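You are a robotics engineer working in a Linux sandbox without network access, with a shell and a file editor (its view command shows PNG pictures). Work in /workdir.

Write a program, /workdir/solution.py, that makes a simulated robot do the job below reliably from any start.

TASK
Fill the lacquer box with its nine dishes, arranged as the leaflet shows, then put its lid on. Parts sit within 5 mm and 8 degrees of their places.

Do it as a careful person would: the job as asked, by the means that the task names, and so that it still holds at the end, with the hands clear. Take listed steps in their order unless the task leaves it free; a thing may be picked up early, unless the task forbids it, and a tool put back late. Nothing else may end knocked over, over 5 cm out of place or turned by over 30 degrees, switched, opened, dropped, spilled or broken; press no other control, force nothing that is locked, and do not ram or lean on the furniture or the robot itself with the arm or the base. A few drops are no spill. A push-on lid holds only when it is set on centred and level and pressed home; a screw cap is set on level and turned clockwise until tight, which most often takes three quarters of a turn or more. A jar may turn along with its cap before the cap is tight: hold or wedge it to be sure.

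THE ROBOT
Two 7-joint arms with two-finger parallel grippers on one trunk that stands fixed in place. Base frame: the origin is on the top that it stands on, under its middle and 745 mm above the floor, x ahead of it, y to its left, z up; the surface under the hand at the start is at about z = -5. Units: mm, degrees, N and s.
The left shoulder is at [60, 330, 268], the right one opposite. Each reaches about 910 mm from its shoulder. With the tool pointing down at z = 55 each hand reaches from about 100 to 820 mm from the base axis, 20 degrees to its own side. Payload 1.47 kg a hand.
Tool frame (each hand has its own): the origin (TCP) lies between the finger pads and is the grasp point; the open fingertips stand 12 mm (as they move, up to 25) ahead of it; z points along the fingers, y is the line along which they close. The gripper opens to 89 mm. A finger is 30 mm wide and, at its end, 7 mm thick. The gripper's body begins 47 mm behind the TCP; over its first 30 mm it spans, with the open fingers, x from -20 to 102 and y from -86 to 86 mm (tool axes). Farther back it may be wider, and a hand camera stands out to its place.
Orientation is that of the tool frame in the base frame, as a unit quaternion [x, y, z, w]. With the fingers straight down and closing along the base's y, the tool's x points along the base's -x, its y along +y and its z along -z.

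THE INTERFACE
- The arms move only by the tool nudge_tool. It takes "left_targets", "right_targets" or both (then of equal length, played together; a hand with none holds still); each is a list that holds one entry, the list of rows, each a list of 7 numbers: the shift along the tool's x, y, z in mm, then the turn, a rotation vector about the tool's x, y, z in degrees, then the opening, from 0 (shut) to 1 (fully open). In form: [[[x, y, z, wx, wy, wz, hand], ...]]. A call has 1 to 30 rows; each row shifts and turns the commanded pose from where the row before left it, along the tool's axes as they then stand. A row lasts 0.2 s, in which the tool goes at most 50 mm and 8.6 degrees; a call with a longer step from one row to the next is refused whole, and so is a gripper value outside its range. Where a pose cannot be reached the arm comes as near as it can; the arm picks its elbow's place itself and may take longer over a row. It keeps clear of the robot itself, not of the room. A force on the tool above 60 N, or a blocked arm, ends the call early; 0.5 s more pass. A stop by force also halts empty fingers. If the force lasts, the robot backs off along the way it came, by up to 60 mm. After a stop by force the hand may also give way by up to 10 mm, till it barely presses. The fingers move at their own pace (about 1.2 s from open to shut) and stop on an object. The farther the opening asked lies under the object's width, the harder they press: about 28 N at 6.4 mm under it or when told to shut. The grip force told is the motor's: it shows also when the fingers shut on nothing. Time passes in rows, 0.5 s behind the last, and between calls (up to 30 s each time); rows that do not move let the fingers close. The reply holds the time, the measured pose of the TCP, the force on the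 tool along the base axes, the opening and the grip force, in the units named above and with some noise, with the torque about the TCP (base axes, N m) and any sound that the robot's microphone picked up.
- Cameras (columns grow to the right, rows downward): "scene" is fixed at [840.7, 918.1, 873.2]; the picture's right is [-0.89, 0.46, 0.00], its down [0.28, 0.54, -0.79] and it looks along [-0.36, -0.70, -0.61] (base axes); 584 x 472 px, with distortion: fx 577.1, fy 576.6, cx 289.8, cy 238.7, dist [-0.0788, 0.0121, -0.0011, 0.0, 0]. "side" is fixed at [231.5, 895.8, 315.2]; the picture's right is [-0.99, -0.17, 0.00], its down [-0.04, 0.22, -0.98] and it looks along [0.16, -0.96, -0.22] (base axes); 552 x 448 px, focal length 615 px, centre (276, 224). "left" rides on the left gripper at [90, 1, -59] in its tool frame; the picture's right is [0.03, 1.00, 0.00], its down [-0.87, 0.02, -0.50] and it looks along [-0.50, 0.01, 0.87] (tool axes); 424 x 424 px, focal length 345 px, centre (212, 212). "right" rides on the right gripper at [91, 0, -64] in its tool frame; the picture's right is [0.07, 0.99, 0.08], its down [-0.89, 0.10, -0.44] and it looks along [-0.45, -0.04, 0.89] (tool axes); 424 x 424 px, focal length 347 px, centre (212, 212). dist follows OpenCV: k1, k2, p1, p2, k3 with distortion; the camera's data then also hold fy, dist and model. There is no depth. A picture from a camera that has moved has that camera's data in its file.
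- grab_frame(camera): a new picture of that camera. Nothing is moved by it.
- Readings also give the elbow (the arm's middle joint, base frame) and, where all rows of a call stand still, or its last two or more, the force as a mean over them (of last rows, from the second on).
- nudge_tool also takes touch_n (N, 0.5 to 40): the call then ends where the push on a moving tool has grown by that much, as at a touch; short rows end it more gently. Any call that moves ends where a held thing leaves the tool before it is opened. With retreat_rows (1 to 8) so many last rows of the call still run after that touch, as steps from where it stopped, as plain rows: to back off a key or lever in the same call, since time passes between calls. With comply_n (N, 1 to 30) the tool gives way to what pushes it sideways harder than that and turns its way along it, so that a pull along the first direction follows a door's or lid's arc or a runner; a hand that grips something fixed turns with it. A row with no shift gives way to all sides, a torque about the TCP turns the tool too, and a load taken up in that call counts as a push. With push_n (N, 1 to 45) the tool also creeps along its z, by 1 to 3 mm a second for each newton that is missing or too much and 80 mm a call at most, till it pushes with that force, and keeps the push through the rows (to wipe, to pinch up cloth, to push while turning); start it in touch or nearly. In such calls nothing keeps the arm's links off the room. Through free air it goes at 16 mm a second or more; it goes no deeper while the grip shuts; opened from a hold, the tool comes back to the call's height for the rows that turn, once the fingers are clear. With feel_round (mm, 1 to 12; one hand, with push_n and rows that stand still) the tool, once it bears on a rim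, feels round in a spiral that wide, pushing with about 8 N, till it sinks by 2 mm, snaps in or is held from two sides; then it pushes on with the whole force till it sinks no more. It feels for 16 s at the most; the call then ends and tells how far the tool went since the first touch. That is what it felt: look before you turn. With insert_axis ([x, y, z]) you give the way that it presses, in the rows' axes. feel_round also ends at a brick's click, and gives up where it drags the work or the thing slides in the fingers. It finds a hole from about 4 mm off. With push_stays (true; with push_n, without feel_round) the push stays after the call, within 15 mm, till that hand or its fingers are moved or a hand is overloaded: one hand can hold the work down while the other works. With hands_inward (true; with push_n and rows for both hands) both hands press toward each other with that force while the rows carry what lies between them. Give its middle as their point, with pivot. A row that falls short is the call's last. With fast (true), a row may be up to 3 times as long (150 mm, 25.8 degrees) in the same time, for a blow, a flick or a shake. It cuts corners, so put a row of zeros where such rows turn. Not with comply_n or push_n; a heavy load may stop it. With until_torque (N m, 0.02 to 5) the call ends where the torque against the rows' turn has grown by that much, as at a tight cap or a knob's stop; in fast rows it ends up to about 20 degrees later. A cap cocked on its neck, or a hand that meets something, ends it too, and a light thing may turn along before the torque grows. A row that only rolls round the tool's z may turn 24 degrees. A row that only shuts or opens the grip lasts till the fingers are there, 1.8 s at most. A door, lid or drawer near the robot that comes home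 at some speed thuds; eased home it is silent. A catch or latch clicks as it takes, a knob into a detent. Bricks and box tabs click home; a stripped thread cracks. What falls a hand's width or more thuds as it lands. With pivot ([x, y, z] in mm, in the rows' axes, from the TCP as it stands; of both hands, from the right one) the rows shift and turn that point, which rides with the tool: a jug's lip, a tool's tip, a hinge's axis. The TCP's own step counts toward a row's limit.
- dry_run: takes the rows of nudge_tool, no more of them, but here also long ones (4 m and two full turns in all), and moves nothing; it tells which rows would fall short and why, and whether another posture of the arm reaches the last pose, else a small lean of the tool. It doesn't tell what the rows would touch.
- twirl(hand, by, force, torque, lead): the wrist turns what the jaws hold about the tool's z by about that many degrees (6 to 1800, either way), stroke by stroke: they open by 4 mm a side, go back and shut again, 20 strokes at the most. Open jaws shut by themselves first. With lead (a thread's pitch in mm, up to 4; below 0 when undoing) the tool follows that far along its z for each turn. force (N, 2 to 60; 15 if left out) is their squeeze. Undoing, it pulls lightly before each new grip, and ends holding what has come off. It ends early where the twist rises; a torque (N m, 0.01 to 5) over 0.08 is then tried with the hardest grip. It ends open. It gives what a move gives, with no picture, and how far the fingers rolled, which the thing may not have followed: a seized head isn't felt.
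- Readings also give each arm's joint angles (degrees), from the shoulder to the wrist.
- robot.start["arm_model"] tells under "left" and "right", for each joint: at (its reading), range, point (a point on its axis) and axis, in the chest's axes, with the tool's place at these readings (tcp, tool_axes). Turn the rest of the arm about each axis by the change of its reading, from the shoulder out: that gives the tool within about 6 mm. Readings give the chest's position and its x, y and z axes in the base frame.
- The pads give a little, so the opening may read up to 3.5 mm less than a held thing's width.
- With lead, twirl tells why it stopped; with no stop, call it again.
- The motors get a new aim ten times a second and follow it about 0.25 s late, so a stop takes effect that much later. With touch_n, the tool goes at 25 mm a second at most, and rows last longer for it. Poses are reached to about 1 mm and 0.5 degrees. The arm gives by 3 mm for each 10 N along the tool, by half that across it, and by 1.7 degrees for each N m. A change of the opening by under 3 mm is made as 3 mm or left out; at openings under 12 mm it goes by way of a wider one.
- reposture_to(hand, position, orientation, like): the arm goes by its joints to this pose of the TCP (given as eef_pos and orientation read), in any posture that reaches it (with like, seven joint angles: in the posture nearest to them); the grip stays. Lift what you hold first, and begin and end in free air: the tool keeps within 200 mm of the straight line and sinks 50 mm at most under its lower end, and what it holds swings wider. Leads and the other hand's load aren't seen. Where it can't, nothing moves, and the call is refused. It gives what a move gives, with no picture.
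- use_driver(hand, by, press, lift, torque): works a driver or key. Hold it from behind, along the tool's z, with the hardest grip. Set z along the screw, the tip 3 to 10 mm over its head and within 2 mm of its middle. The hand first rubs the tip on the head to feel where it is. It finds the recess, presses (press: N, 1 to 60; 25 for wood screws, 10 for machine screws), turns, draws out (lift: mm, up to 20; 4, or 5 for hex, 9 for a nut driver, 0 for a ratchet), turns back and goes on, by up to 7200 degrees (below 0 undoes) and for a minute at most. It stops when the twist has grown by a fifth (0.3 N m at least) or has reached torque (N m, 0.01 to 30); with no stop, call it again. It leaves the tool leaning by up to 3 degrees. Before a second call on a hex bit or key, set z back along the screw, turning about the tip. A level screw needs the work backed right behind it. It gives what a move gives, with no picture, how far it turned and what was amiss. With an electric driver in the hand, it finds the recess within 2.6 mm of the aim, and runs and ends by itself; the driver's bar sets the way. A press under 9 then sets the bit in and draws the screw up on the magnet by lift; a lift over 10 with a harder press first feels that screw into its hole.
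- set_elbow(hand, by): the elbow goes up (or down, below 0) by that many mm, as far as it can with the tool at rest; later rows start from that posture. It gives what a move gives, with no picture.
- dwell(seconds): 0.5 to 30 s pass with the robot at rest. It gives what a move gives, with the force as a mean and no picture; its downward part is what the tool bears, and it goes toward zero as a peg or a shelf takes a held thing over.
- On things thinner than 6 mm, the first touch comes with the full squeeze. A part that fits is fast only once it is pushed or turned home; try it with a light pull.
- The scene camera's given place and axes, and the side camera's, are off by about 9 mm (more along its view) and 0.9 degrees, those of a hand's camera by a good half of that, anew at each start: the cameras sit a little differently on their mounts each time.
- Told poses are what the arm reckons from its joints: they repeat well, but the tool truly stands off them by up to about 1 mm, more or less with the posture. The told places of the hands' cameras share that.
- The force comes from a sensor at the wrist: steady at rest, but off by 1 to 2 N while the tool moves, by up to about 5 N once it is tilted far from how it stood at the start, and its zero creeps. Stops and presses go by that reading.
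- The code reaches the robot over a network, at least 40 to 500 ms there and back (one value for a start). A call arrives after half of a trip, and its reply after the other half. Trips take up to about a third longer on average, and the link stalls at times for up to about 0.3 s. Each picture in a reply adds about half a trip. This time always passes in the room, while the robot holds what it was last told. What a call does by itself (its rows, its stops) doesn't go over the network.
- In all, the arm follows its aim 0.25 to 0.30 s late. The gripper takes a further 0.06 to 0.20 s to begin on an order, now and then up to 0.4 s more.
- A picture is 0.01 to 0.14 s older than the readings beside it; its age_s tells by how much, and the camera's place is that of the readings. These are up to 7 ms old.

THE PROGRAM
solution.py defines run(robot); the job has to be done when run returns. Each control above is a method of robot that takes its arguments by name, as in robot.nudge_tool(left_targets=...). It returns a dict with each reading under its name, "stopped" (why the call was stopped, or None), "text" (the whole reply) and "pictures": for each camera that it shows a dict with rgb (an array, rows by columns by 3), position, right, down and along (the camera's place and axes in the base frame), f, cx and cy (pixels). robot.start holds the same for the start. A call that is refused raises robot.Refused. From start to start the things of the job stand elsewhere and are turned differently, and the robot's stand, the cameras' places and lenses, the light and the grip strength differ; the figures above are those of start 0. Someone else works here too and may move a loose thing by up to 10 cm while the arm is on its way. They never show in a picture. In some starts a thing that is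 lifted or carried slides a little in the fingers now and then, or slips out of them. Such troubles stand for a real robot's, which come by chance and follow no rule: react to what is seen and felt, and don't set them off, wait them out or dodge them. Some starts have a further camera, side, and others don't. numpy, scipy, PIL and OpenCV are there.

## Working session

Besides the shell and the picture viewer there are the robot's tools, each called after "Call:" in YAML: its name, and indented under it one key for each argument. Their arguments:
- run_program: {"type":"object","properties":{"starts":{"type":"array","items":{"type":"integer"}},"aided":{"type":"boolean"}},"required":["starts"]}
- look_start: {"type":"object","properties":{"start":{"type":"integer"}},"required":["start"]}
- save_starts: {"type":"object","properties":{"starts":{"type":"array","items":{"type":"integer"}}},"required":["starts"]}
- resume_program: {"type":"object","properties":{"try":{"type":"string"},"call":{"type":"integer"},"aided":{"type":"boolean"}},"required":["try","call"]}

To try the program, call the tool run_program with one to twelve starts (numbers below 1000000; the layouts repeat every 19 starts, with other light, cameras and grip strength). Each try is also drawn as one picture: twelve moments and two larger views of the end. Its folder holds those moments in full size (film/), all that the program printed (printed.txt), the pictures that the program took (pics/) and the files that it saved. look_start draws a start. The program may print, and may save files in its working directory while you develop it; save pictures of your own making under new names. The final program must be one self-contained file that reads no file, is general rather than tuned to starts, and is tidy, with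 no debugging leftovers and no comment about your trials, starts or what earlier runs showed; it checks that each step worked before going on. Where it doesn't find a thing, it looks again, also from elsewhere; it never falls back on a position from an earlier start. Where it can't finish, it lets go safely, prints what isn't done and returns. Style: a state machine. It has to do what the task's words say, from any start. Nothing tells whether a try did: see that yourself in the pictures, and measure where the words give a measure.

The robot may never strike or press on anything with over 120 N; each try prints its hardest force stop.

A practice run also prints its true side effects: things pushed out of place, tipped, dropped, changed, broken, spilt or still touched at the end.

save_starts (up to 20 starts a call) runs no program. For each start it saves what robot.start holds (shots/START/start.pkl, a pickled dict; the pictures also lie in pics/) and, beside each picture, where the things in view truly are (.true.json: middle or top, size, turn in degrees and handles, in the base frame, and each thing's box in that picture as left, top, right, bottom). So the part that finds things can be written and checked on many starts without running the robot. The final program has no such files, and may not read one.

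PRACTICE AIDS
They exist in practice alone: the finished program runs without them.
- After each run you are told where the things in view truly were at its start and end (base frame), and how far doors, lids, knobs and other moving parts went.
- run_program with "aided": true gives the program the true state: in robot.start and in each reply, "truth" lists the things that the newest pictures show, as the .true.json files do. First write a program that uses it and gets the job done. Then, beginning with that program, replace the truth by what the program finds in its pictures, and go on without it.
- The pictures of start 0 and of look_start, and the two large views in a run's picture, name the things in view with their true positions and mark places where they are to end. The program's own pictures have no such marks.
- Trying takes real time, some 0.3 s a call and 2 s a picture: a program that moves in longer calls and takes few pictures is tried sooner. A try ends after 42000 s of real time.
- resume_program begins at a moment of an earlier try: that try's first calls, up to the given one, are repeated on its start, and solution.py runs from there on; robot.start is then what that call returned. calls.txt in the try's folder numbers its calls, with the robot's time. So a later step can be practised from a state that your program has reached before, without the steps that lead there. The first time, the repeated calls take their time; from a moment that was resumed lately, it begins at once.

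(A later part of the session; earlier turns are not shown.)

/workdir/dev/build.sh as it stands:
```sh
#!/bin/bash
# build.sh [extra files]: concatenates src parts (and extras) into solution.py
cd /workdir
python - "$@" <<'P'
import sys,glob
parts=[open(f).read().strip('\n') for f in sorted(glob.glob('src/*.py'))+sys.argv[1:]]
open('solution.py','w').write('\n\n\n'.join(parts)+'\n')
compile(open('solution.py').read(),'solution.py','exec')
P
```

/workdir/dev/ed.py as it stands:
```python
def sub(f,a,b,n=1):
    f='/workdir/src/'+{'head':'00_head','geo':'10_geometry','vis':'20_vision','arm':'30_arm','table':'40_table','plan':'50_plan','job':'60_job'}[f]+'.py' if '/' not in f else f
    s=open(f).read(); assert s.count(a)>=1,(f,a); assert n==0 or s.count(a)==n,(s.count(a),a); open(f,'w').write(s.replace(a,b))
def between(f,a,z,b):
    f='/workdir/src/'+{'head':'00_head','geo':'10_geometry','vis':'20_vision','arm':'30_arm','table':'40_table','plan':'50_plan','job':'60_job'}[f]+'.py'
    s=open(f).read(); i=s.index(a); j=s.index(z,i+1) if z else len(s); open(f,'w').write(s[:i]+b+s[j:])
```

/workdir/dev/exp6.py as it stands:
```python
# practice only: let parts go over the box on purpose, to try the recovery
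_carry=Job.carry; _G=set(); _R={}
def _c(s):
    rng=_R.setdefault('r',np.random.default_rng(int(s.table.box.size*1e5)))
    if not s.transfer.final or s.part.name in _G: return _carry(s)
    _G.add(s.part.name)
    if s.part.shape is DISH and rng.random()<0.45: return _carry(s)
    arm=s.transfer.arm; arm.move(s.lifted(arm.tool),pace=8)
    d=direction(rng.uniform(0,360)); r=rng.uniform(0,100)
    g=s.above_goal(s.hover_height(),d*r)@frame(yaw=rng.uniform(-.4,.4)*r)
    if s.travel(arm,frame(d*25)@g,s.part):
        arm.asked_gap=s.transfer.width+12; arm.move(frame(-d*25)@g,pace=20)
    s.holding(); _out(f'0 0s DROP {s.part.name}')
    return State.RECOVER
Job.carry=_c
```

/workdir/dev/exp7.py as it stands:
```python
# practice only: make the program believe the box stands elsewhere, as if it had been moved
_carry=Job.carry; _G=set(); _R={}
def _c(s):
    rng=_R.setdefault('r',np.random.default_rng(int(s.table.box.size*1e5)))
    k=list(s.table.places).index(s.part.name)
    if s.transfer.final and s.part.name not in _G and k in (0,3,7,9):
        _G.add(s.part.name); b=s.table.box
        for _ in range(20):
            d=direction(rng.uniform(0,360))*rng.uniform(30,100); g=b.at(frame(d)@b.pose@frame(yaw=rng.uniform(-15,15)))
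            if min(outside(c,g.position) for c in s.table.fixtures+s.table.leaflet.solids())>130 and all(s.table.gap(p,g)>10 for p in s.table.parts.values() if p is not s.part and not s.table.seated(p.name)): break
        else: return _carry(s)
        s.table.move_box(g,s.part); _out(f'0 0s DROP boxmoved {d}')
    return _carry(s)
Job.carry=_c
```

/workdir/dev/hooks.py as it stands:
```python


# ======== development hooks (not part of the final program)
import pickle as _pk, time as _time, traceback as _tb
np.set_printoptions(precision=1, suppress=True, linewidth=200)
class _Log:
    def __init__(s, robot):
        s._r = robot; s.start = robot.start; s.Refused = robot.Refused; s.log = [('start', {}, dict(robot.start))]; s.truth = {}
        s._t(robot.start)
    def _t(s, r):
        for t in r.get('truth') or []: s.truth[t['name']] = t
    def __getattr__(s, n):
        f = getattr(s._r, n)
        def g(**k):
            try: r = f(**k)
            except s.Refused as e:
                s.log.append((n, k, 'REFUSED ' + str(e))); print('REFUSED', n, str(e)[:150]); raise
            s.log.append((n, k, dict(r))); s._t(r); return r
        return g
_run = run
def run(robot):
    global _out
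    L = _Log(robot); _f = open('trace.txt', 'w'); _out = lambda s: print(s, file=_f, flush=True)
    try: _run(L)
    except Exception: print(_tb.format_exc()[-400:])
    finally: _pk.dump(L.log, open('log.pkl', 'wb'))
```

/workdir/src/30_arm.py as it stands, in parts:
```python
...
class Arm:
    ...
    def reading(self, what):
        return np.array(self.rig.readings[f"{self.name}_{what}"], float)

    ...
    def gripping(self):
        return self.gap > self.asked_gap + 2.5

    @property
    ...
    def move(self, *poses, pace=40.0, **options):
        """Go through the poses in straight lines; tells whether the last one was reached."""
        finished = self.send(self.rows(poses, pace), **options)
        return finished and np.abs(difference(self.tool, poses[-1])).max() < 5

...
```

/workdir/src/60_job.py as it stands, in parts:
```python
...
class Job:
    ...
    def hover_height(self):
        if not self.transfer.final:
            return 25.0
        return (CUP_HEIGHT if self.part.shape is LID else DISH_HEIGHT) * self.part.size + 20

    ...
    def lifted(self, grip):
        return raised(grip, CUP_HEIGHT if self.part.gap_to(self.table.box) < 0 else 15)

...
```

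```bash
cd /workdir/dev; cat > e1.py <<'E'
from ed import *
sub('arm','''        return self.gap > self.asked_gap + 2.5
''','''        return self.gap > self.asked_gap + 2.5 and self.reading("grasp_force") > 5
''')
sub('/workdir/dev/exp6.py','s.hover_height()','s.hover_height')
sub('/workdir/dev/exp6.py','; arm.move(s.lifted(arm.tool),pace=8)','')
E
python e1.py; cd ..; dev/build.sh dev/trace.py dev/exp7.py dev/hooks.py; cd dev; OMP_NUM_THREADS=1 timeout 500 python plantest.py 2>&1 | cut -c1-8 | tr '\n' ' '
```

```text
0 True b 1 True p 2 True p 3 True s 4 True j 5 True p 6 True a 7 True g 8 True a 9 True r 10 True  11 True  12 True  13 True  14 True  15 True  16 True  17 True  18 True  
```

Call:
run_program:
  starts: [78,80]
  aided: true

```text
start 78: the program ran to its end; ended at 247 s after 137 calls; force stops 0; side effects: feast pine pollen sweet is still touched; picture: runs/024_start78/film.png
truly, at the start (base frame, mm): lacquer box base middle [312.0, 219.0, 4.0], turned 102.0 degrees; jujube dish middle [245.0, 62.0, 9.0], turned 70.0 degrees; rice puff dish middle [205.0, -149.0, 9.0], turned 100.0 degrees; ginkgo nut dish middle [307.0, -38.0, 9.0], turned -97.0 degrees; dried apricot dish middle [120.0, 66.0, 9.0], turned 33.0 degrees; black sesame sweet dish middle [-13.0, 483.0, 9.0], turned -111.0 degrees; pine pollen sweet dish middle [114.0, 210.0, 9.0], turned -129.0 degrees; berry sweet dish middle [308.0, -154.0, 9.0], turned 74.0 degrees; walnut dish middle [187.0, 392.0, 9.0], turned -71.0 degrees; pine nut cup middle [346.0, 449.0, 17.0], turned -6.0 degrees; lacquer box lid middle [221.0, 681.0, 33.0], turned 39.0 degrees; lacquer box leaflet middle [536.0, 265.0, 136.0], turned -83.0 degrees
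truly, at the end (base frame, mm): lacquer box base middle [312.0, 219.0, 4.0], turned 102.0 degrees; jujube dish middle [245.0, 62.0, 9.0], turned 70.0 degrees; rice puff dish middle [205.0, -149.0, 9.0], turned 100.0 degrees; ginkgo nut dish middle [307.0, -38.0, 9.0], turned -97.0 degrees; dried apricot dish middle [120.0, 66.0, 9.0], turned 33.0 degrees; black sesame sweet dish middle [-13.0, 483.0, 9.0], turned -111.0 degrees; pine pollen sweet dish middle [342.0, 559.0, 25.0], turned -98.0 degrees; berry sweet dish middle [308.0, -154.0, 9.0], turned 74.0 degrees; walnut dish middle [187.0, 392.0, 9.0], turned -71.0 degrees; pine nut cup middle [346.0, 449.0, 17.0], turned -6.0 degrees; lacquer box lid middle [268.0, 709.0, 33.0], turned 39.0 degrees; lacquer box leaflet middle [536.0, 265.0, 136.0], turned -83.0 degrees
.py", line 2051, in <genexpr>
    if min(outside(c,g.position) for c in s.table.fixtures+s.table.leaflet.solids())>130 and all(s.table.gap(p,g)>10 for p in s.table.parts.values() if p is not s.part and not s.table.seated(p.name)): break
                                                                                                 ^^^^^^^^^^^
AttributeError: 'Table' object has no attribute 'gap'

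start 80: the program ran to its end; ended at 146 s after 76 calls; force stops 0; side effects: feast pine pollen sweet is still touched; picture: runs/024_start80/film.png
truly, at the start (base frame, mm): lacquer box base middle [417.0, -75.0, 6.0], turned -95.0 degrees; jujube dish middle [231.0, -283.0, 11.0], turned -107.0 degrees; rice puff dish middle [359.0, -244.0, 11.0], turned -105.0 degrees; ginkgo nut dish middle [258.0, 209.0, 11.0], turned 34.0 degrees; dried apricot dish middle [453.0, -284.0, 11.0], turned 60.0 degrees; black sesame sweet dish middle [505.0, 136.0, 11.0], turned 67.0 degrees; pine pollen sweet dish middle [204.0, -150.0, 11.0], turned 6.0 degrees; berry sweet dish middle [369.0, 177.0, 11.0], turned -11.0 degrees; walnut dish middle [270.0, 81.0, 11.0], turned 81.0 degrees; pine nut cup middle [471.0, -394.0, 19.0], turned 90.0 degrees; lacquer box lid middle [465.0, 388.0, 36.0], turned -133.0 degrees; lacquer box leaflet middle [673.0, -132.0, 125.0], turned -85.0 degrees
truly, at the end (base frame, mm): lacquer box base middle [417.0, -75.0, 6.0], turned -95.0 degrees; jujube dish middle [231.0, -283.0, 11.0], turned -107.0 degrees; rice puff dish middle [359.0, -244.0, 11.0], turned -105.0 degrees; ginkgo nut dish middle [258.0, 209.0, 11.0], turned 34.0 degrees; dried apricot dish middle [453.0, -284.0, 11.0], turned 60.0 degrees; black sesame sweet dish middle [505.0, 136.0, 11.0], turned 67.0 degrees; pine pollen sweet dish middle [204.0, -150.0, 26.0], turned 6.0 degrees; berry sweet dish middle [369.0, 177.0, 11.0], turned -11.0 degrees; walnut dish middle [270.0, 81.0, 11.0], turned 81.0 degrees; pine nut cup middle [471.0, -394.0, 19.0], turned 90.0 degrees; lacquer box lid middle [465.0, 388.0, 36.0], turned -133.0 degrees
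.py", line 2051, in <genexpr>
    if min(outside(c,g.position) for c in s.table.fixtures+s.table.leaflet.solids())>130 and all(s.table.gap(p,g)>10 for p in s.table.parts.values() if p is not s.part and not s.table.seated(p.name)): break
                                                                                                 ^^^^^^^^^^^
AttributeError: 'Table' object has no attribute 'gap'
```

```bash
cd /workdir; sed -i 's/s.table.gap(p,g)/p.gap_to(g)/' dev/exp7.py; grep -n "\.gap(" src/*.py dev/*.py; dev/build.sh dev/trace.py dev/exp7.py dev/hooks.py
```

```text
(no output)
```

Call:
run_program:
  starts: [78,80]
  aided: true

```text
start 78: the program ran to its end; ended at 964 s after 545 calls; force stops 0; side effects: none; picture: runs/025_start78/film.png
truly, at the start (base frame, mm): lacquer box base middle [312.0, 219.0, 4.0], turned 102.0 degrees; jujube dish middle [245.0, 62.0, 9.0], turned 70.0 degrees; rice puff dish middle [205.0, -149.0, 9.0], turned 100.0 degrees; ginkgo nut dish middle [307.0, -38.0, 9.0], turned -97.0 degrees; dried apricot dish middle [120.0, 66.0, 9.0], turned 33.0 degrees; black sesame sweet dish middle [-13.0, 483.0, 9.0], turned -111.0 degrees; pine pollen sweet dish middle [114.0, 210.0, 9.0], turned -129.0 degrees; berry sweet dish middle [308.0, -154.0, 9.0], turned 74.0 degrees; walnut dish middle [187.0, 392.0, 9.0], turned -71.0 degrees; pine nut cup middle [346.0, 449.0, 17.0], turned -6.0 degrees; lacquer box lid middle [221.0, 681.0, 33.0], turned 39.0 degrees; lacquer box leaflet middle [536.0, 265.0, 136.0], turned -83.0 degrees
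truly, at the end (base frame, mm): lacquer box base middle [311.0, 218.0, 4.0], turned 102.0 degrees; jujube dish middle [255.0, 206.0, 17.0], turned -167.0 degrees; rice puff dish middle [280.0, 168.0, 17.0], turned -123.0 degrees; ginkgo nut dish middle [325.0, 161.0, 17.0], turned -78.0 degrees; dried apricot dish middle [361.0, 188.0, 17.0], turned -33.0 degrees; black sesame sweet dish middle [368.0, 231.0, 17.0], turned 12.0 degrees; pine pollen sweet dish middle [342.0, 268.0, 17.0], turned 57.0 degrees; berry sweet dish middle [300.0, 276.0, 17.0], turned 102.0 degrees; walnut dish middle [262.0, 251.0, 17.0], turned 147.0 degrees; pine nut cup middle [312.0, 218.0, 24.0], turned -123.0 degrees; lacquer box lid middle [311.0, 218.0, 40.0], turned -78.0 degrees
The box is filled and its lid is on.

start 80: the program ran to its end; ended at 791 s after 414 calls; force stops 0; side effects: none; picture: runs/025_start80/film.png
truly, at the start (base frame, mm): lacquer box base middle [417.0, -75.0, 6.0], turned -95.0 degrees; jujube dish middle [231.0, -283.0, 11.0], turned -107.0 degrees; rice puff dish middle [359.0, -244.0, 11.0], turned -105.0 degrees; ginkgo nut dish middle [258.0, 209.0, 11.0], turned 34.0 degrees; dried apricot dish middle [453.0, -284.0, 11.0], turned 60.0 degrees; black sesame sweet dish middle [505.0, 136.0, 11.0], turned 67.0 degrees; pine pollen sweet dish middle [204.0, -150.0, 11.0], turned 6.0 degrees; berry sweet dish middle [369.0, 177.0, 11.0], turned -11.0 degrees; walnut dish middle [270.0, 81.0, 11.0], turned 81.0 degrees; pine nut cup middle [471.0, -394.0, 19.0], turned 90.0 degrees; lacquer box lid middle [465.0, 388.0, 36.0], turned -133.0 degrees; lacquer box leaflet middle [673.0, -132.0, 125.0], turned -85.0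 degrees
truly, at the end (base frame, mm): lacquer box base middle [417.0, -77.0, 6.0], turned -95.0 degrees; jujube dish middle [357.0, -72.0, 20.0], turned 176.0 degrees; rice puff dish middle [370.0, -117.0, 20.0], turned -140.0 degrees; ginkgo nut dish middle [414.0, -138.0, 20.0], turned -94.0 degrees; dried apricot dish middle [458.0, -123.0, 20.0], turned -50.0 degrees; black sesame sweet dish middle [478.0, -81.0, 20.0], turned -5.0 degrees; pine pollen sweet dish middle [464.0, -37.0, 20.0], turned 40.0 degrees; berry sweet dish middle [423.0, -16.0, 20.0], turned 85.0 degrees; walnut dish middle [378.0, -29.0, 20.0], turned 131.0 degrees; pine nut cup middle [419.0, -78.0, 27.0], turned 130.0 degrees; lacquer box lid middle [418.0, -77.0, 43.0], turned -140.0 degrees
The box is filled and its lid is on.
```

```bash
cd /workdir; dev/build.sh; wc -l solution.py; grep -n -i "truth\|pickle\|open(\|debug\|trial\|start [0-9]" solution.py
```

```text
1979 solution.py
```

Call:
run_program:
  starts: [1007,1008,1009,1010,1011,1012,1013,1014,1015,1016]

```text
start 1007: the program ran to its end; ended at 644 s after 352 calls; force stops 0; side effects: none; picture: runs/026_start1007/film.png
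truly, at the start (base frame, mm): lacquer box base middle [337.0, -26.0, 5.0], turned 89.0 degrees; jujube dish middle [424.0, -316.0, 11.0], turned -143.0 degrees; rice puff dish middle [287.0, 300.0, 11.0], turned 54.0 degrees; ginkgo nut dish middle [268.0, -454.0, 11.0], turned 146.0 degrees; dried apricot dish middle [533.0, 83.0, 11.0], turned -8.0 degrees; black sesame sweet dish middle [385.0, -445.0, 11.0], turned 151.0 degrees; pine pollen sweet dish middle [377.0, 123.0, 11.0], turned 71.0 degrees; berry sweet dish middle [144.0, 171.0, 11.0], turned -34.0 degrees; walnut dish middle [197.0, -267.0, 11.0], turned -73.0 degrees; pine nut cup middle [478.0, -182.0, 18.0], turned -113.0 degrees; lacquer box lid middle [546.0, 302.0, 34.0], turned -16.0 degrees; lacquer box leaflet middle [721.0, -132.0, 118.0], turned -98.0 degrees
truly, at the end (base frame, mm): lacquer box base middle [336.0, -26.0, 5.0], turned 89.0 degrees; jujube dish middle [280.0, -25.0, 18.0], turned 178.0 degrees; rice puff dish middle [294.0, -68.0, 18.0], turned -136.0 degrees; ginkgo nut dish middle [336.0, -85.0, 18.0], turned -91.0 degrees; dried apricot dish middle [377.0, -69.0, 18.0], turned -46.0 degrees; black sesame sweet dish middle [394.0, -26.0, 18.0], turned -1.0 degrees; pine pollen sweet dish middle [379.0, 15.0, 18.0], turned 44.0 degrees; berry sweet dish middle [338.0, 33.0, 18.0], turned 89.0 degrees; walnut dish middle [296.0, 17.0, 18.0], turned 134.0 degrees; pine nut cup middle [337.0, -26.0, 26.0], turned -91.0 degrees; lacquer box lid middle [337.0, -26.0, 41.0], turned -46.0 degrees
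The box is filled and its lid is on.

start 1008: the program ran to its end; ended at 678 s after 324 calls; force stops 0; side effects: none; picture: runs/026_start1008/film.png
truly, at the start (base frame, mm): lacquer box base middle [412.0, 49.0, 2.0], turned -106.0 degrees; jujube dish middle [356.0, 567.0, 7.0], turned 159.0 degrees; rice puff dish middle [385.0, -204.0, 7.0], turned 1.0 degrees; ginkgo nut dish middle [278.0, 205.0, 7.0], turned 142.0 degrees; dried apricot dish middle [320.0, -127.0, 7.0], turned 16.0 degrees; black sesame sweet dish middle [280.0, 397.0, 7.0], turned -177.0 degrees; pine pollen sweet dish middle [200.0, -220.0, 7.0], turned 40.0 degrees; berry sweet dish middle [230.0, 97.0, 7.0], turned 68.0 degrees; walnut dish middle [201.0, 513.0, 7.0], turned -27.0 degrees; pine nut cup middle [120.0, -37.0, 15.0], turned 152.0 degrees; lacquer box lid middle [669.0, 461.0, 32.0], turned 141.0 degrees; lacquer box leaflet middle [642.0, -19.0, 122.0], turned -109.0 degrees
truly, at the end (base frame, mm): lacquer box base middle [412.0, 50.0, 2.0], turned -106.0 degrees; jujube dish middle [354.0, 66.0, 15.0], turned 164.0 degrees; rice puff dish middle [358.0, 20.0, 15.0], turned -151.0 degrees; ginkgo nut dish middle [395.0, -9.0, 15.0], turned -106.0 degrees; dried apricot dish middle [442.0, -3.0, 15.0], turned -62.0 degrees; black sesame sweet dish middle [471.0, 33.0, 15.0], turned -16.0 degrees; pine pollen sweet dish middle [465.0, 80.0, 15.0], turned 28.0 degrees; berry sweet dish middle [430.0, 108.0, 15.0], turned 73.0 degrees; walnut dish middle [382.0, 104.0, 15.0], turned 119.0 degrees; pine nut cup middle [411.0, 50.0, 23.0], turned -151.0 degrees; lacquer box lid middle [413.0, 50.0, 39.0], turned 119.0 degrees
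The box is filled and its lid is on.

start 1009: the program ran to its end; ended at 786 s after 417 calls; force stops 0; side effects: none; picture: runs/026_start1009/film.png
truly, at the start (base frame, mm): lacquer box base middle [312.0, 219.0, 4.0], turned 102.0 degrees; jujube dish middle [245.0, 62.0, 9.0], turned 70.0 degrees; rice puff dish middle [205.0, -149.0, 9.0], turned 100.0 degrees; ginkgo nut dish middle [307.0, -38.0, 9.0], turned -97.0 degrees; dried apricot dish middle [120.0, 66.0, 9.0], turned 33.0 degrees; black sesame sweet dish middle [-13.0, 483.0, 9.0], turned -111.0 degrees; pine pollen sweet dish middle [114.0, 210.0, 9.0], turned -129.0 degrees; berry sweet dish middle [308.0, -154.0, 9.0], turned 74.0 degrees; walnut dish middle [187.0, 392.0, 9.0], turned -71.0 degrees; pine nut cup middle [346.0, 449.0, 17.0], turned -6.0 degrees; lacquer box lid middle [221.0, 681.0, 33.0], turned 39.0 degrees; lacquer box leaflet middle [536.0, 265.0, 136.0], turned -83.0 degrees; shed crock middle [666.0, -263.0, 72.0], turned -68.0 degrees
truly, at the end (base frame, mm): lacquer box base middle [309.0, 220.0, 4.0], turned 101.0 degrees; jujube dish middle [254.0, 208.0, 17.0], turned -169.0 degrees; rice puff dish middle [277.0, 170.0, 17.0], turned -124.0 degrees; ginkgo nut dish middle [322.0, 162.0, 17.0], turned -79.0 degrees; dried apricot dish middle [359.0, 188.0, 17.0], turned -34.0 degrees; black sesame sweet dish middle [367.0, 232.0, 17.0], turned 11.0 degrees; pine pollen sweet dish middle [343.0, 268.0, 17.0], turned 56.0 degrees; berry sweet dish middle [299.0, 277.0, 17.0], turned 101.0 degrees; walnut dish middle [261.0, 253.0, 17.0], turned 146.0 degrees; pine nut cup middle [310.0, 220.0, 24.0], turned -124.0 degrees;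 lacquer box lid middle [310.0, 219.0, 40.0], turned -79.0 degrees
The box is filled and its lid is on.

start 1010: the program ran to its end; ended at 681 s after 353 calls; force stops 0; side effects: none; picture: runs/026_start1010/film.png
truly, at the start (base frame, mm): lacquer box base middle [349.0, -18.0, 5.0], turned -76.0 degrees; jujube dish middle [242.0, 227.0, 11.0], turned 145.0 degrees; rice puff dish middle [114.0, 64.0, 11.0], turned -33.0 degrees; ginkgo nut dish middle [360.0, 139.0, 11.0], turned 76.0 degrees; dried apricot dish middle [391.0, -190.0, 11.0], turned 123.0 degrees; black sesame sweet dish middle [148.0, -73.0, 11.0], turned -16.0 degrees; pine pollen sweet dish middle [229.0, -203.0, 11.0], turned 76.0 degrees; berry sweet dish middle [81.0, 198.0, 11.0], turned 121.0 degrees; walnut dish middle [484.0, -291.0, 11.0], turned 77.0 degrees; pine nut cup middle [291.0, -401.0, 18.0], turned -65.0 degrees; lacquer box lid middle [385.0, 420.0, 34.0], turned 36.0 degrees; lacquer box leaflet middle [609.0, 68.0, 123.0], turned -84.0 degrees; shed crock middle [701.0, -417.0, 74.0], turned -64.0 degrees
truly, at the end (base frame, mm): lacquer box base middle [349.0, -18.0, 5.0], turned -76.0 degrees; jujube dish middle [294.0, -32.0, 18.0], turned -166.0 degrees; rice puff dish middle [320.0, -69.0, 18.0], turned -121.0 degrees; ginkgo nut dish middle [365.0, -74.0, 18.0], turned -76.0 degrees; dried apricot dish middle [400.0, -47.0, 18.0], turned -30.0 degrees; black sesame sweet dish middle [406.0, -2.0, 18.0], turned 15.0 degrees; pine pollen sweet dish middle [379.0, 33.0, 18.0], turned 59.0 degrees; berry sweet dish middle [336.0, 40.0, 18.0], turned 104.0 degrees; walnut dish middle [298.0, 13.0, 18.0], turned 149.0 degrees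; pine nut cup middle [349.0, -17.0, 26.0], turned 15.0 degrees; lacquer box lid middle [350.0, -17.0, 41.0], turned -30.0 degrees
The box is filled and its lid is on.

start 1011: the program ran to its end; ended at 539 s after 302 calls; force stops 0; side effects: none; picture: runs/026_start1011/film.png
truly, at the start (base frame, mm): lacquer box base middle [417.0, -75.0, 6.0], turned -95.0 degrees; jujube dish middle [231.0, -283.0, 11.0], turned -107.0 degrees; rice puff dish middle [359.0, -244.0, 11.0], turned -105.0 degrees; ginkgo nut dish middle [258.0, 209.0, 11.0], turned 34.0 degrees; dried apricot dish middle [453.0, -284.0, 11.0], turned 60.0 degrees; black sesame sweet dish middle [505.0, 136.0, 11.0], turned 67.0 degrees; pine pollen sweet dish middle [204.0, -150.0, 11.0], turned 6.0 degrees; berry sweet dish middle [369.0, 177.0, 11.0], turned -11.0 degrees; walnut dish middle [270.0, 81.0, 11.0], turned 81.0 degrees; pine nut cup middle [471.0, -394.0, 19.0], turned 90.0 degrees; lacquer box lid middle [465.0, 388.0, 36.0], turned -133.0 degrees; lacquer box leaflet middle [673.0, -132.0, 125.0], turned -85.0 degrees
truly, at the end (base frame, mm): lacquer box base middle [415.0, -77.0, 6.0], turned -95.0 degrees; jujube dish middle [356.0, -71.0, 20.0], turned 175.0 degrees; rice puff dish middle [367.0, -115.0, 20.0], turned -140.0 degrees; ginkgo nut dish middle [411.0, -138.0, 20.0], turned -95.0 degrees; dried apricot dish middle [456.0, -123.0, 20.0], turned -50.0 degrees; black sesame sweet dish middle [477.0, -81.0, 20.0], turned -5.0 degrees; pine pollen sweet dish middle [462.0, -36.0, 20.0], turned 40.0 degrees; berry sweet dish middle [422.0, -16.0, 20.0], turned 85.0 degrees; walnut dish middle [377.0, -29.0, 20.0], turned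 130.0 degrees; pine nut cup middle [416.0, -76.0, 27.0], turned 130.0 degrees; lacquer box lid middle [414.0, -77.0, 43.0], turned 175.0 degrees
The box is filled and its lid is on.

start 1012: the program ran to its end; ended at 720 s after 366 calls; force stops 0; side effects: none; picture: runs/026_start1012/film.png
truly, at the start (base frame, mm): lacquer box base middle [468.0, -101.0, 4.0], turned -88.0 degrees; jujube dish middle [620.0, -253.0, 10.0], turned -129.0 degrees; rice puff dish middle [271.0, 151.0, 10.0], turned 106.0 degrees; ginkgo nut dish middle [329.0, -249.0, 10.0], turned 42.0 degrees; dried apricot dish middle [492.0, -312.0, 10.0], turned -34.0 degrees; black sesame sweet dish middle [498.0, -520.0, 10.0], turned -86.0 degrees; pine pollen sweet dish middle [227.0, 25.0, 10.0], turned -153.0 degrees; berry sweet dish middle [251.0, 275.0, 10.0], turned -59.0 degrees; walnut dish middle [460.0, 83.0, 10.0], turned -108.0 degrees; pine nut cup middle [205.0, -423.0, 18.0], turned -66.0 degrees; lacquer box lid middle [460.0, 346.0, 35.0], turned -84.0 degrees; lacquer box leaflet middle [741.0, -71.0, 134.0], turned -76.0 degrees
truly, at the end (base frame, mm): lacquer box base middle [469.0, -101.0, 4.0], turned -88.0 degrees; jujube dish middle [407.0, -105.0, 18.0], turned -178.0 degrees; rice puff dish middle [427.0, -148.0, 18.0], turned -133.0 degrees; ginkgo nut dish middle [471.0, -164.0, 18.0], turned -88.0 degrees; dried apricot dish middle [515.0, -143.0, 18.0], turned -42.0 degrees; black sesame sweet dish middle [531.0, -98.0, 18.0], turned 3.0 degrees; pine pollen sweet dish middle [511.0, -55.0, 18.0], turned 47.0 degrees; berry sweet dish middle [467.0, -39.0, 18.0], turned 93.0 degrees; walnut dish middle [422.0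, -60.0, 18.0], turned 137.0 degrees; pine nut cup middle [469.0, -103.0, 26.0], turned 2.0 degrees; lacquer box lid middle [469.0, -101.0, 42.0], turned -133.0 degrees
The box is filled and its lid is on.

start 1013: the program ran to its end; ended at 627 s after 326 calls; force stops 0; side effects: none; picture: runs/026_start1013/film.png
truly, at the start (base frame, mm): lacquer box base middle [298.0, 14.0, 3.0], turned 79.0 degrees; jujube dish middle [243.0, 229.0, 9.0], turned -81.0 degrees; rice puff dish middle [259.0, 328.0, 9.0], turned 111.0 degrees; ginkgo nut dish middle [384.0, -307.0, 9.0], turned -82.0 degrees; dried apricot dish middle [258.0, -353.0, 9.0], turned 105.0 degrees; black sesame sweet dish middle [479.0, -395.0, 9.0], turned 116.0 degrees; pine pollen sweet dish middle [498.0, 38.0, 9.0], turned 163.0 degrees; berry sweet dish middle [526.0, 139.0, 9.0], turned 165.0 degrees; walnut dish middle [509.0, -84.0, 9.0], turned -9.0 degrees; pine nut cup middle [401.0, -209.0, 17.0], turned 160.0 degrees; lacquer box lid middle [550.0, 367.0, 35.0], turned -139.0 degrees; lacquer box leaflet middle [731.0, -97.0, 118.0], turned -86.0 degrees
truly, at the end (base frame, mm): lacquer box base middle [300.0, 14.0, 3.0], turned 79.0 degrees; jujube dish middle [237.0, 25.0, 18.0], turned 169.0 degrees; rice puff dish middle [247.0, -23.0, 18.0], turned -145.0 degrees; ginkgo nut dish middle [289.0, -50.0, 18.0], turned -100.0 degrees; dried apricot dish middle [337.0, -38.0, 18.0], turned -56.0 degrees; black sesame sweet dish middle [363.0, 4.0, 18.0], turned -10.0 degrees; pine pollen sweet dish middle [353.0, 50.0, 18.0], turned 35.0 degrees; berry sweet dish middle [312.0, 77.0, 18.0], turned 80.0 degrees; walnut dish middle [264.0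, 68.0, 18.0], turned 125.0 degrees; pine nut cup middle [300.0, 14.0, 25.0], turned 170.0 degrees; lacquer box lid middle [301.0, 13.0, 42.0], turned 170.0 degrees
The box is filled and its lid is on.

start 1014: the program ran to its end; ended at 736 s after 386 calls; force stops 0; side effects: none; picture: runs/026_start1014/film.png
truly, at the start (base frame, mm): lacquer box base middle [343.0, 59.0, 11.0], turned -95.0 degrees; jujube dish middle [144.0, 166.0, 17.0], turned 18.0 degrees; rice puff dish middle [42.0, 142.0, 17.0], turned 60.0 degrees; ginkgo nut dish middle [77.0, -210.0, 17.0], turned 156.0 degrees; dried apricot dish middle [295.0, 458.0, 17.0], turned -43.0 degrees; black sesame sweet dish middle [284.0, 267.0, 17.0], turned 65.0 degrees; pine pollen sweet dish middle [465.0, 239.0, 17.0], turned -135.0 degrees; berry sweet dish middle [164.0, -183.0, 17.0], turned -33.0 degrees; walnut dish middle [398.0, -299.0, 17.0], turned 52.0 degrees; pine nut cup middle [153.0, 56.0, 25.0], turned 168.0 degrees; lacquer box lid middle [505.0, 430.0, 43.0], turned -173.0 degrees; lacquer box leaflet middle [625.0, -58.0, 126.0], turned -95.0 degrees
truly, at the end (base frame, mm): lacquer box base middle [343.0, 60.0, 11.0], turned -95.0 degrees; jujube dish middle [278.0, 65.0, 25.0], turned 175.0 degrees; rice puff dish middle [293.0, 17.0, 25.0], turned -140.0 degrees; ginkgo nut dish middle [338.0, -6.0, 25.0], turned -95.0 degrees; dried apricot dish middle [386.0, 10.0, 25.0], turned -50.0 degrees; black sesame sweet dish middle [408.0, 54.0, 25.0], turned -6.0 degrees; pine pollen sweet dish middle [394.0, 101.0, 25.0], turned 40.0 degrees; walnut dish middle [303.0, 111.0, 25.0], turned 130.0 degrees; lacquer box lid middle [344.0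, 58.0, 51.0], turned 129.0 degrees
The box is filled and its lid is on.

start 1015: the program ran to its end; ended at 840 s after 410 calls; force stops 0; side effects: none; picture: runs/026_start1015/film.png
truly, at the start (base frame, mm): lacquer box base middle [362.0, -60.0, 1.0], turned -63.0 degrees; jujube dish middle [25.0, 212.0, 6.0], turned 80.0 degrees; rice puff dish middle [515.0, -309.0, 6.0], turned -97.0 degrees; ginkgo nut dish middle [141.0, 68.0, 6.0], turned -105.0 degrees; dried apricot dish middle [114.0, -74.0, 6.0], turned 30.0 degrees; black sesame sweet dish middle [355.0, -468.0, 6.0], turned 131.0 degrees; pine pollen sweet dish middle [510.0, -201.0, 6.0], turned -103.0 degrees; berry sweet dish middle [298.0, -350.0, 6.0], turned -1.0 degrees; walnut dish middle [294.0, 174.0, 6.0], turned -131.0 degrees; pine nut cup middle [168.0, -156.0, 13.0], turned -72.0 degrees; lacquer box lid middle [293.0, 357.0, 29.0], turned 176.0 degrees; lacquer box leaflet middle [611.0, 64.0, 129.0], turned -62.0 degrees
truly, at the end (base frame, mm): lacquer box base middle [362.0, -61.0, 1.0], turned -63.0 degrees; jujube dish middle [311.0, -87.0, 14.0], turned -153.0 degrees; rice puff dish middle [344.0, -117.0, 14.0], turned -108.0 degrees; ginkgo nut dish middle [390.0, -113.0, 14.0], turned -63.0 degrees; dried apricot dish middle [417.0, -80.0, 14.0], turned -18.0 degrees; black sesame sweet dish middle [413.0, -33.0, 14.0], turned 27.0 degrees; pine pollen sweet dish middle [379.0, -6.0, 14.0], turned 72.0 degrees; berry sweet dish middle [336.0, -9.0, 14.0], turned 117.0 degrees; walnut dish middle [306.0, -43.0, 14.0], turned 162.0 degrees; pine nut cup middle [361.0, -62.0, 21.0], turned -152.0 degrees; lacquer box lid middle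 [362.0, -63.0, 36.0], turned 117.0 degrees
The box is filled and its lid is on.

start 1016: the program ran to its end; ended at 579 s after 316 calls; force stops 0; side effects: none; picture: runs/026_start1016/film.png
truly, at the start (base frame, mm): lacquer box base middle [281.0, -47.0, 10.0], turned -86.0 degrees; jujube dish middle [437.0, -376.0, 15.0], turned -2.0 degrees; rice puff dish middle [217.0, -335.0, 15.0], turned 32.0 degrees; ginkgo nut dish middle [477.0, -104.0, 15.0], turned -111.0 degrees; dried apricot dish middle [270.0, 299.0, 15.0], turned 136.0 degrees; black sesame sweet dish middle [478.0, 134.0, 15.0], turned -175.0 degrees; pine pollen sweet dish middle [474.0, 28.0, 15.0], turned -153.0 degrees; berry sweet dish middle [317.0, -270.0, 15.0], turned -67.0 degrees; walnut dish middle [515.0, -267.0, 15.0], turned 160.0 degrees; pine nut cup middle [212.0, 176.0, 23.0], turned 143.0 degrees; lacquer box lid middle [479.0, 313.0, 41.0], turned -84.0 degrees; lacquer box leaflet middle [703.0, -134.0, 139.0], turned -86.0 degrees
truly, at the end (base frame, mm): lacquer box base middle [281.0, -46.0, 10.0], turned -86.0 degrees; jujube dish middle [216.0, -51.0, 24.0], turned -176.0 degrees; rice puff dish middle [238.0, -96.0, 24.0], turned -131.0 degrees; ginkgo nut dish middle [286.0, -111.0, 24.0], turned -86.0 degrees; dried apricot dish middle [330.0, -88.0, 24.0], turned -41.0 degrees; black sesame sweet dish middle [344.0, -40.0, 24.0], turned 4.0 degrees; pine pollen sweet dish middle [324.0, 3.0, 24.0], turned 49.0 degrees; berry sweet dish middle [276.0, 19.0, 24.0], turned 94.0 degrees; walnut dish middle [232.0, -2.0, 24.0], turned 139.0 degrees; pine nut cup middle [281.0, -46.0, 32.0], turned -131.0 degrees; lacquer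 box lid middle [280.0, -46.0, 49.0], turned -131.0 degrees
The box is filled and its lid is on.
```

```bash
cd /workdir; ls runs/026_start1014/pics | grep png | tail -8; ls runs/026_start1014/film | tail -5; tail -3 runs/026_start1014/calls.txt | cut -c1-200; for r in runs/026_*; do echo "$(basename $r) $(grep -aci 'left the\|leaves\|slip' $r/calls.txt) $(grep -aci 'thud' $r/calls.txt)"; done
```

```text
372_right.png
374_right.png
382_right.png
390_right.png
399_left.png
409_left.png
417_right.png
430_left.png
07_329s.png
08_410s.png
09_506s.png
10_696s.png
11_736s.png
384 731.8 s reposture_to
385 734.7 s nudge_tool
386 736.2 s reposture_to
026_start1007 0 0
026_start1008 0 0
026_start1009 0 0
026_start1010 0 0
026_start1011 0 0
026_start1012 0 0
026_start1013 0 0
026_start1014 0 0
026_start1015 0 0
026_start1016 0 0
```

View /workdir/runs/026_start1014/film.png

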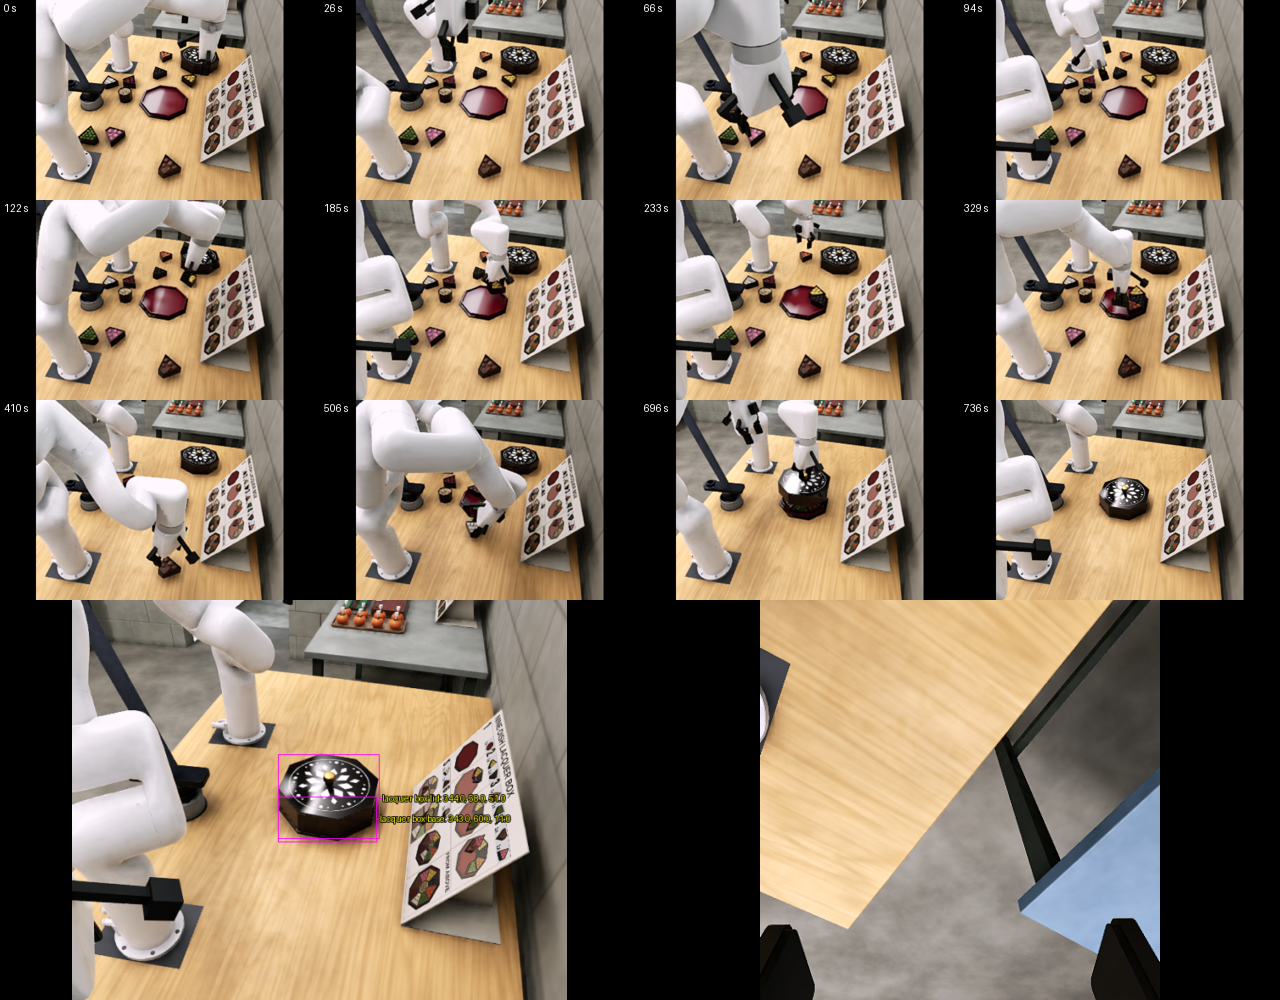

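View /workdir/runs/026_start1014/pics/390_right.png

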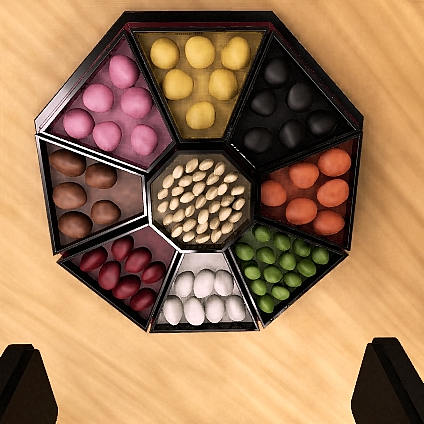

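```bash
cd /workdir; cmp solution.py runs/026_start1014/solution.py && echo same; cp solution.py /tmp/solution_026.py; head -5 runs/026_start1014/calls.txt; awk '{$1="";$2="";$3=""; print}' runs/026_*/calls.txt | sed 's/[0-9.]\+/N/g' | cut -c1-150 | sort | uniq -c | sort -rn | head
```

```text
same
1 1.1 s nudge_tool
2 2.4 s nudge_tool
3 6.0 s nudge_tool
4 9.3 s nudge_tool
5 12.5 s nudge_tool
   2330    nudge_tool
    608    grab_frame
    470    reposture_to
    133    dry_run
     11    set_elbow
```

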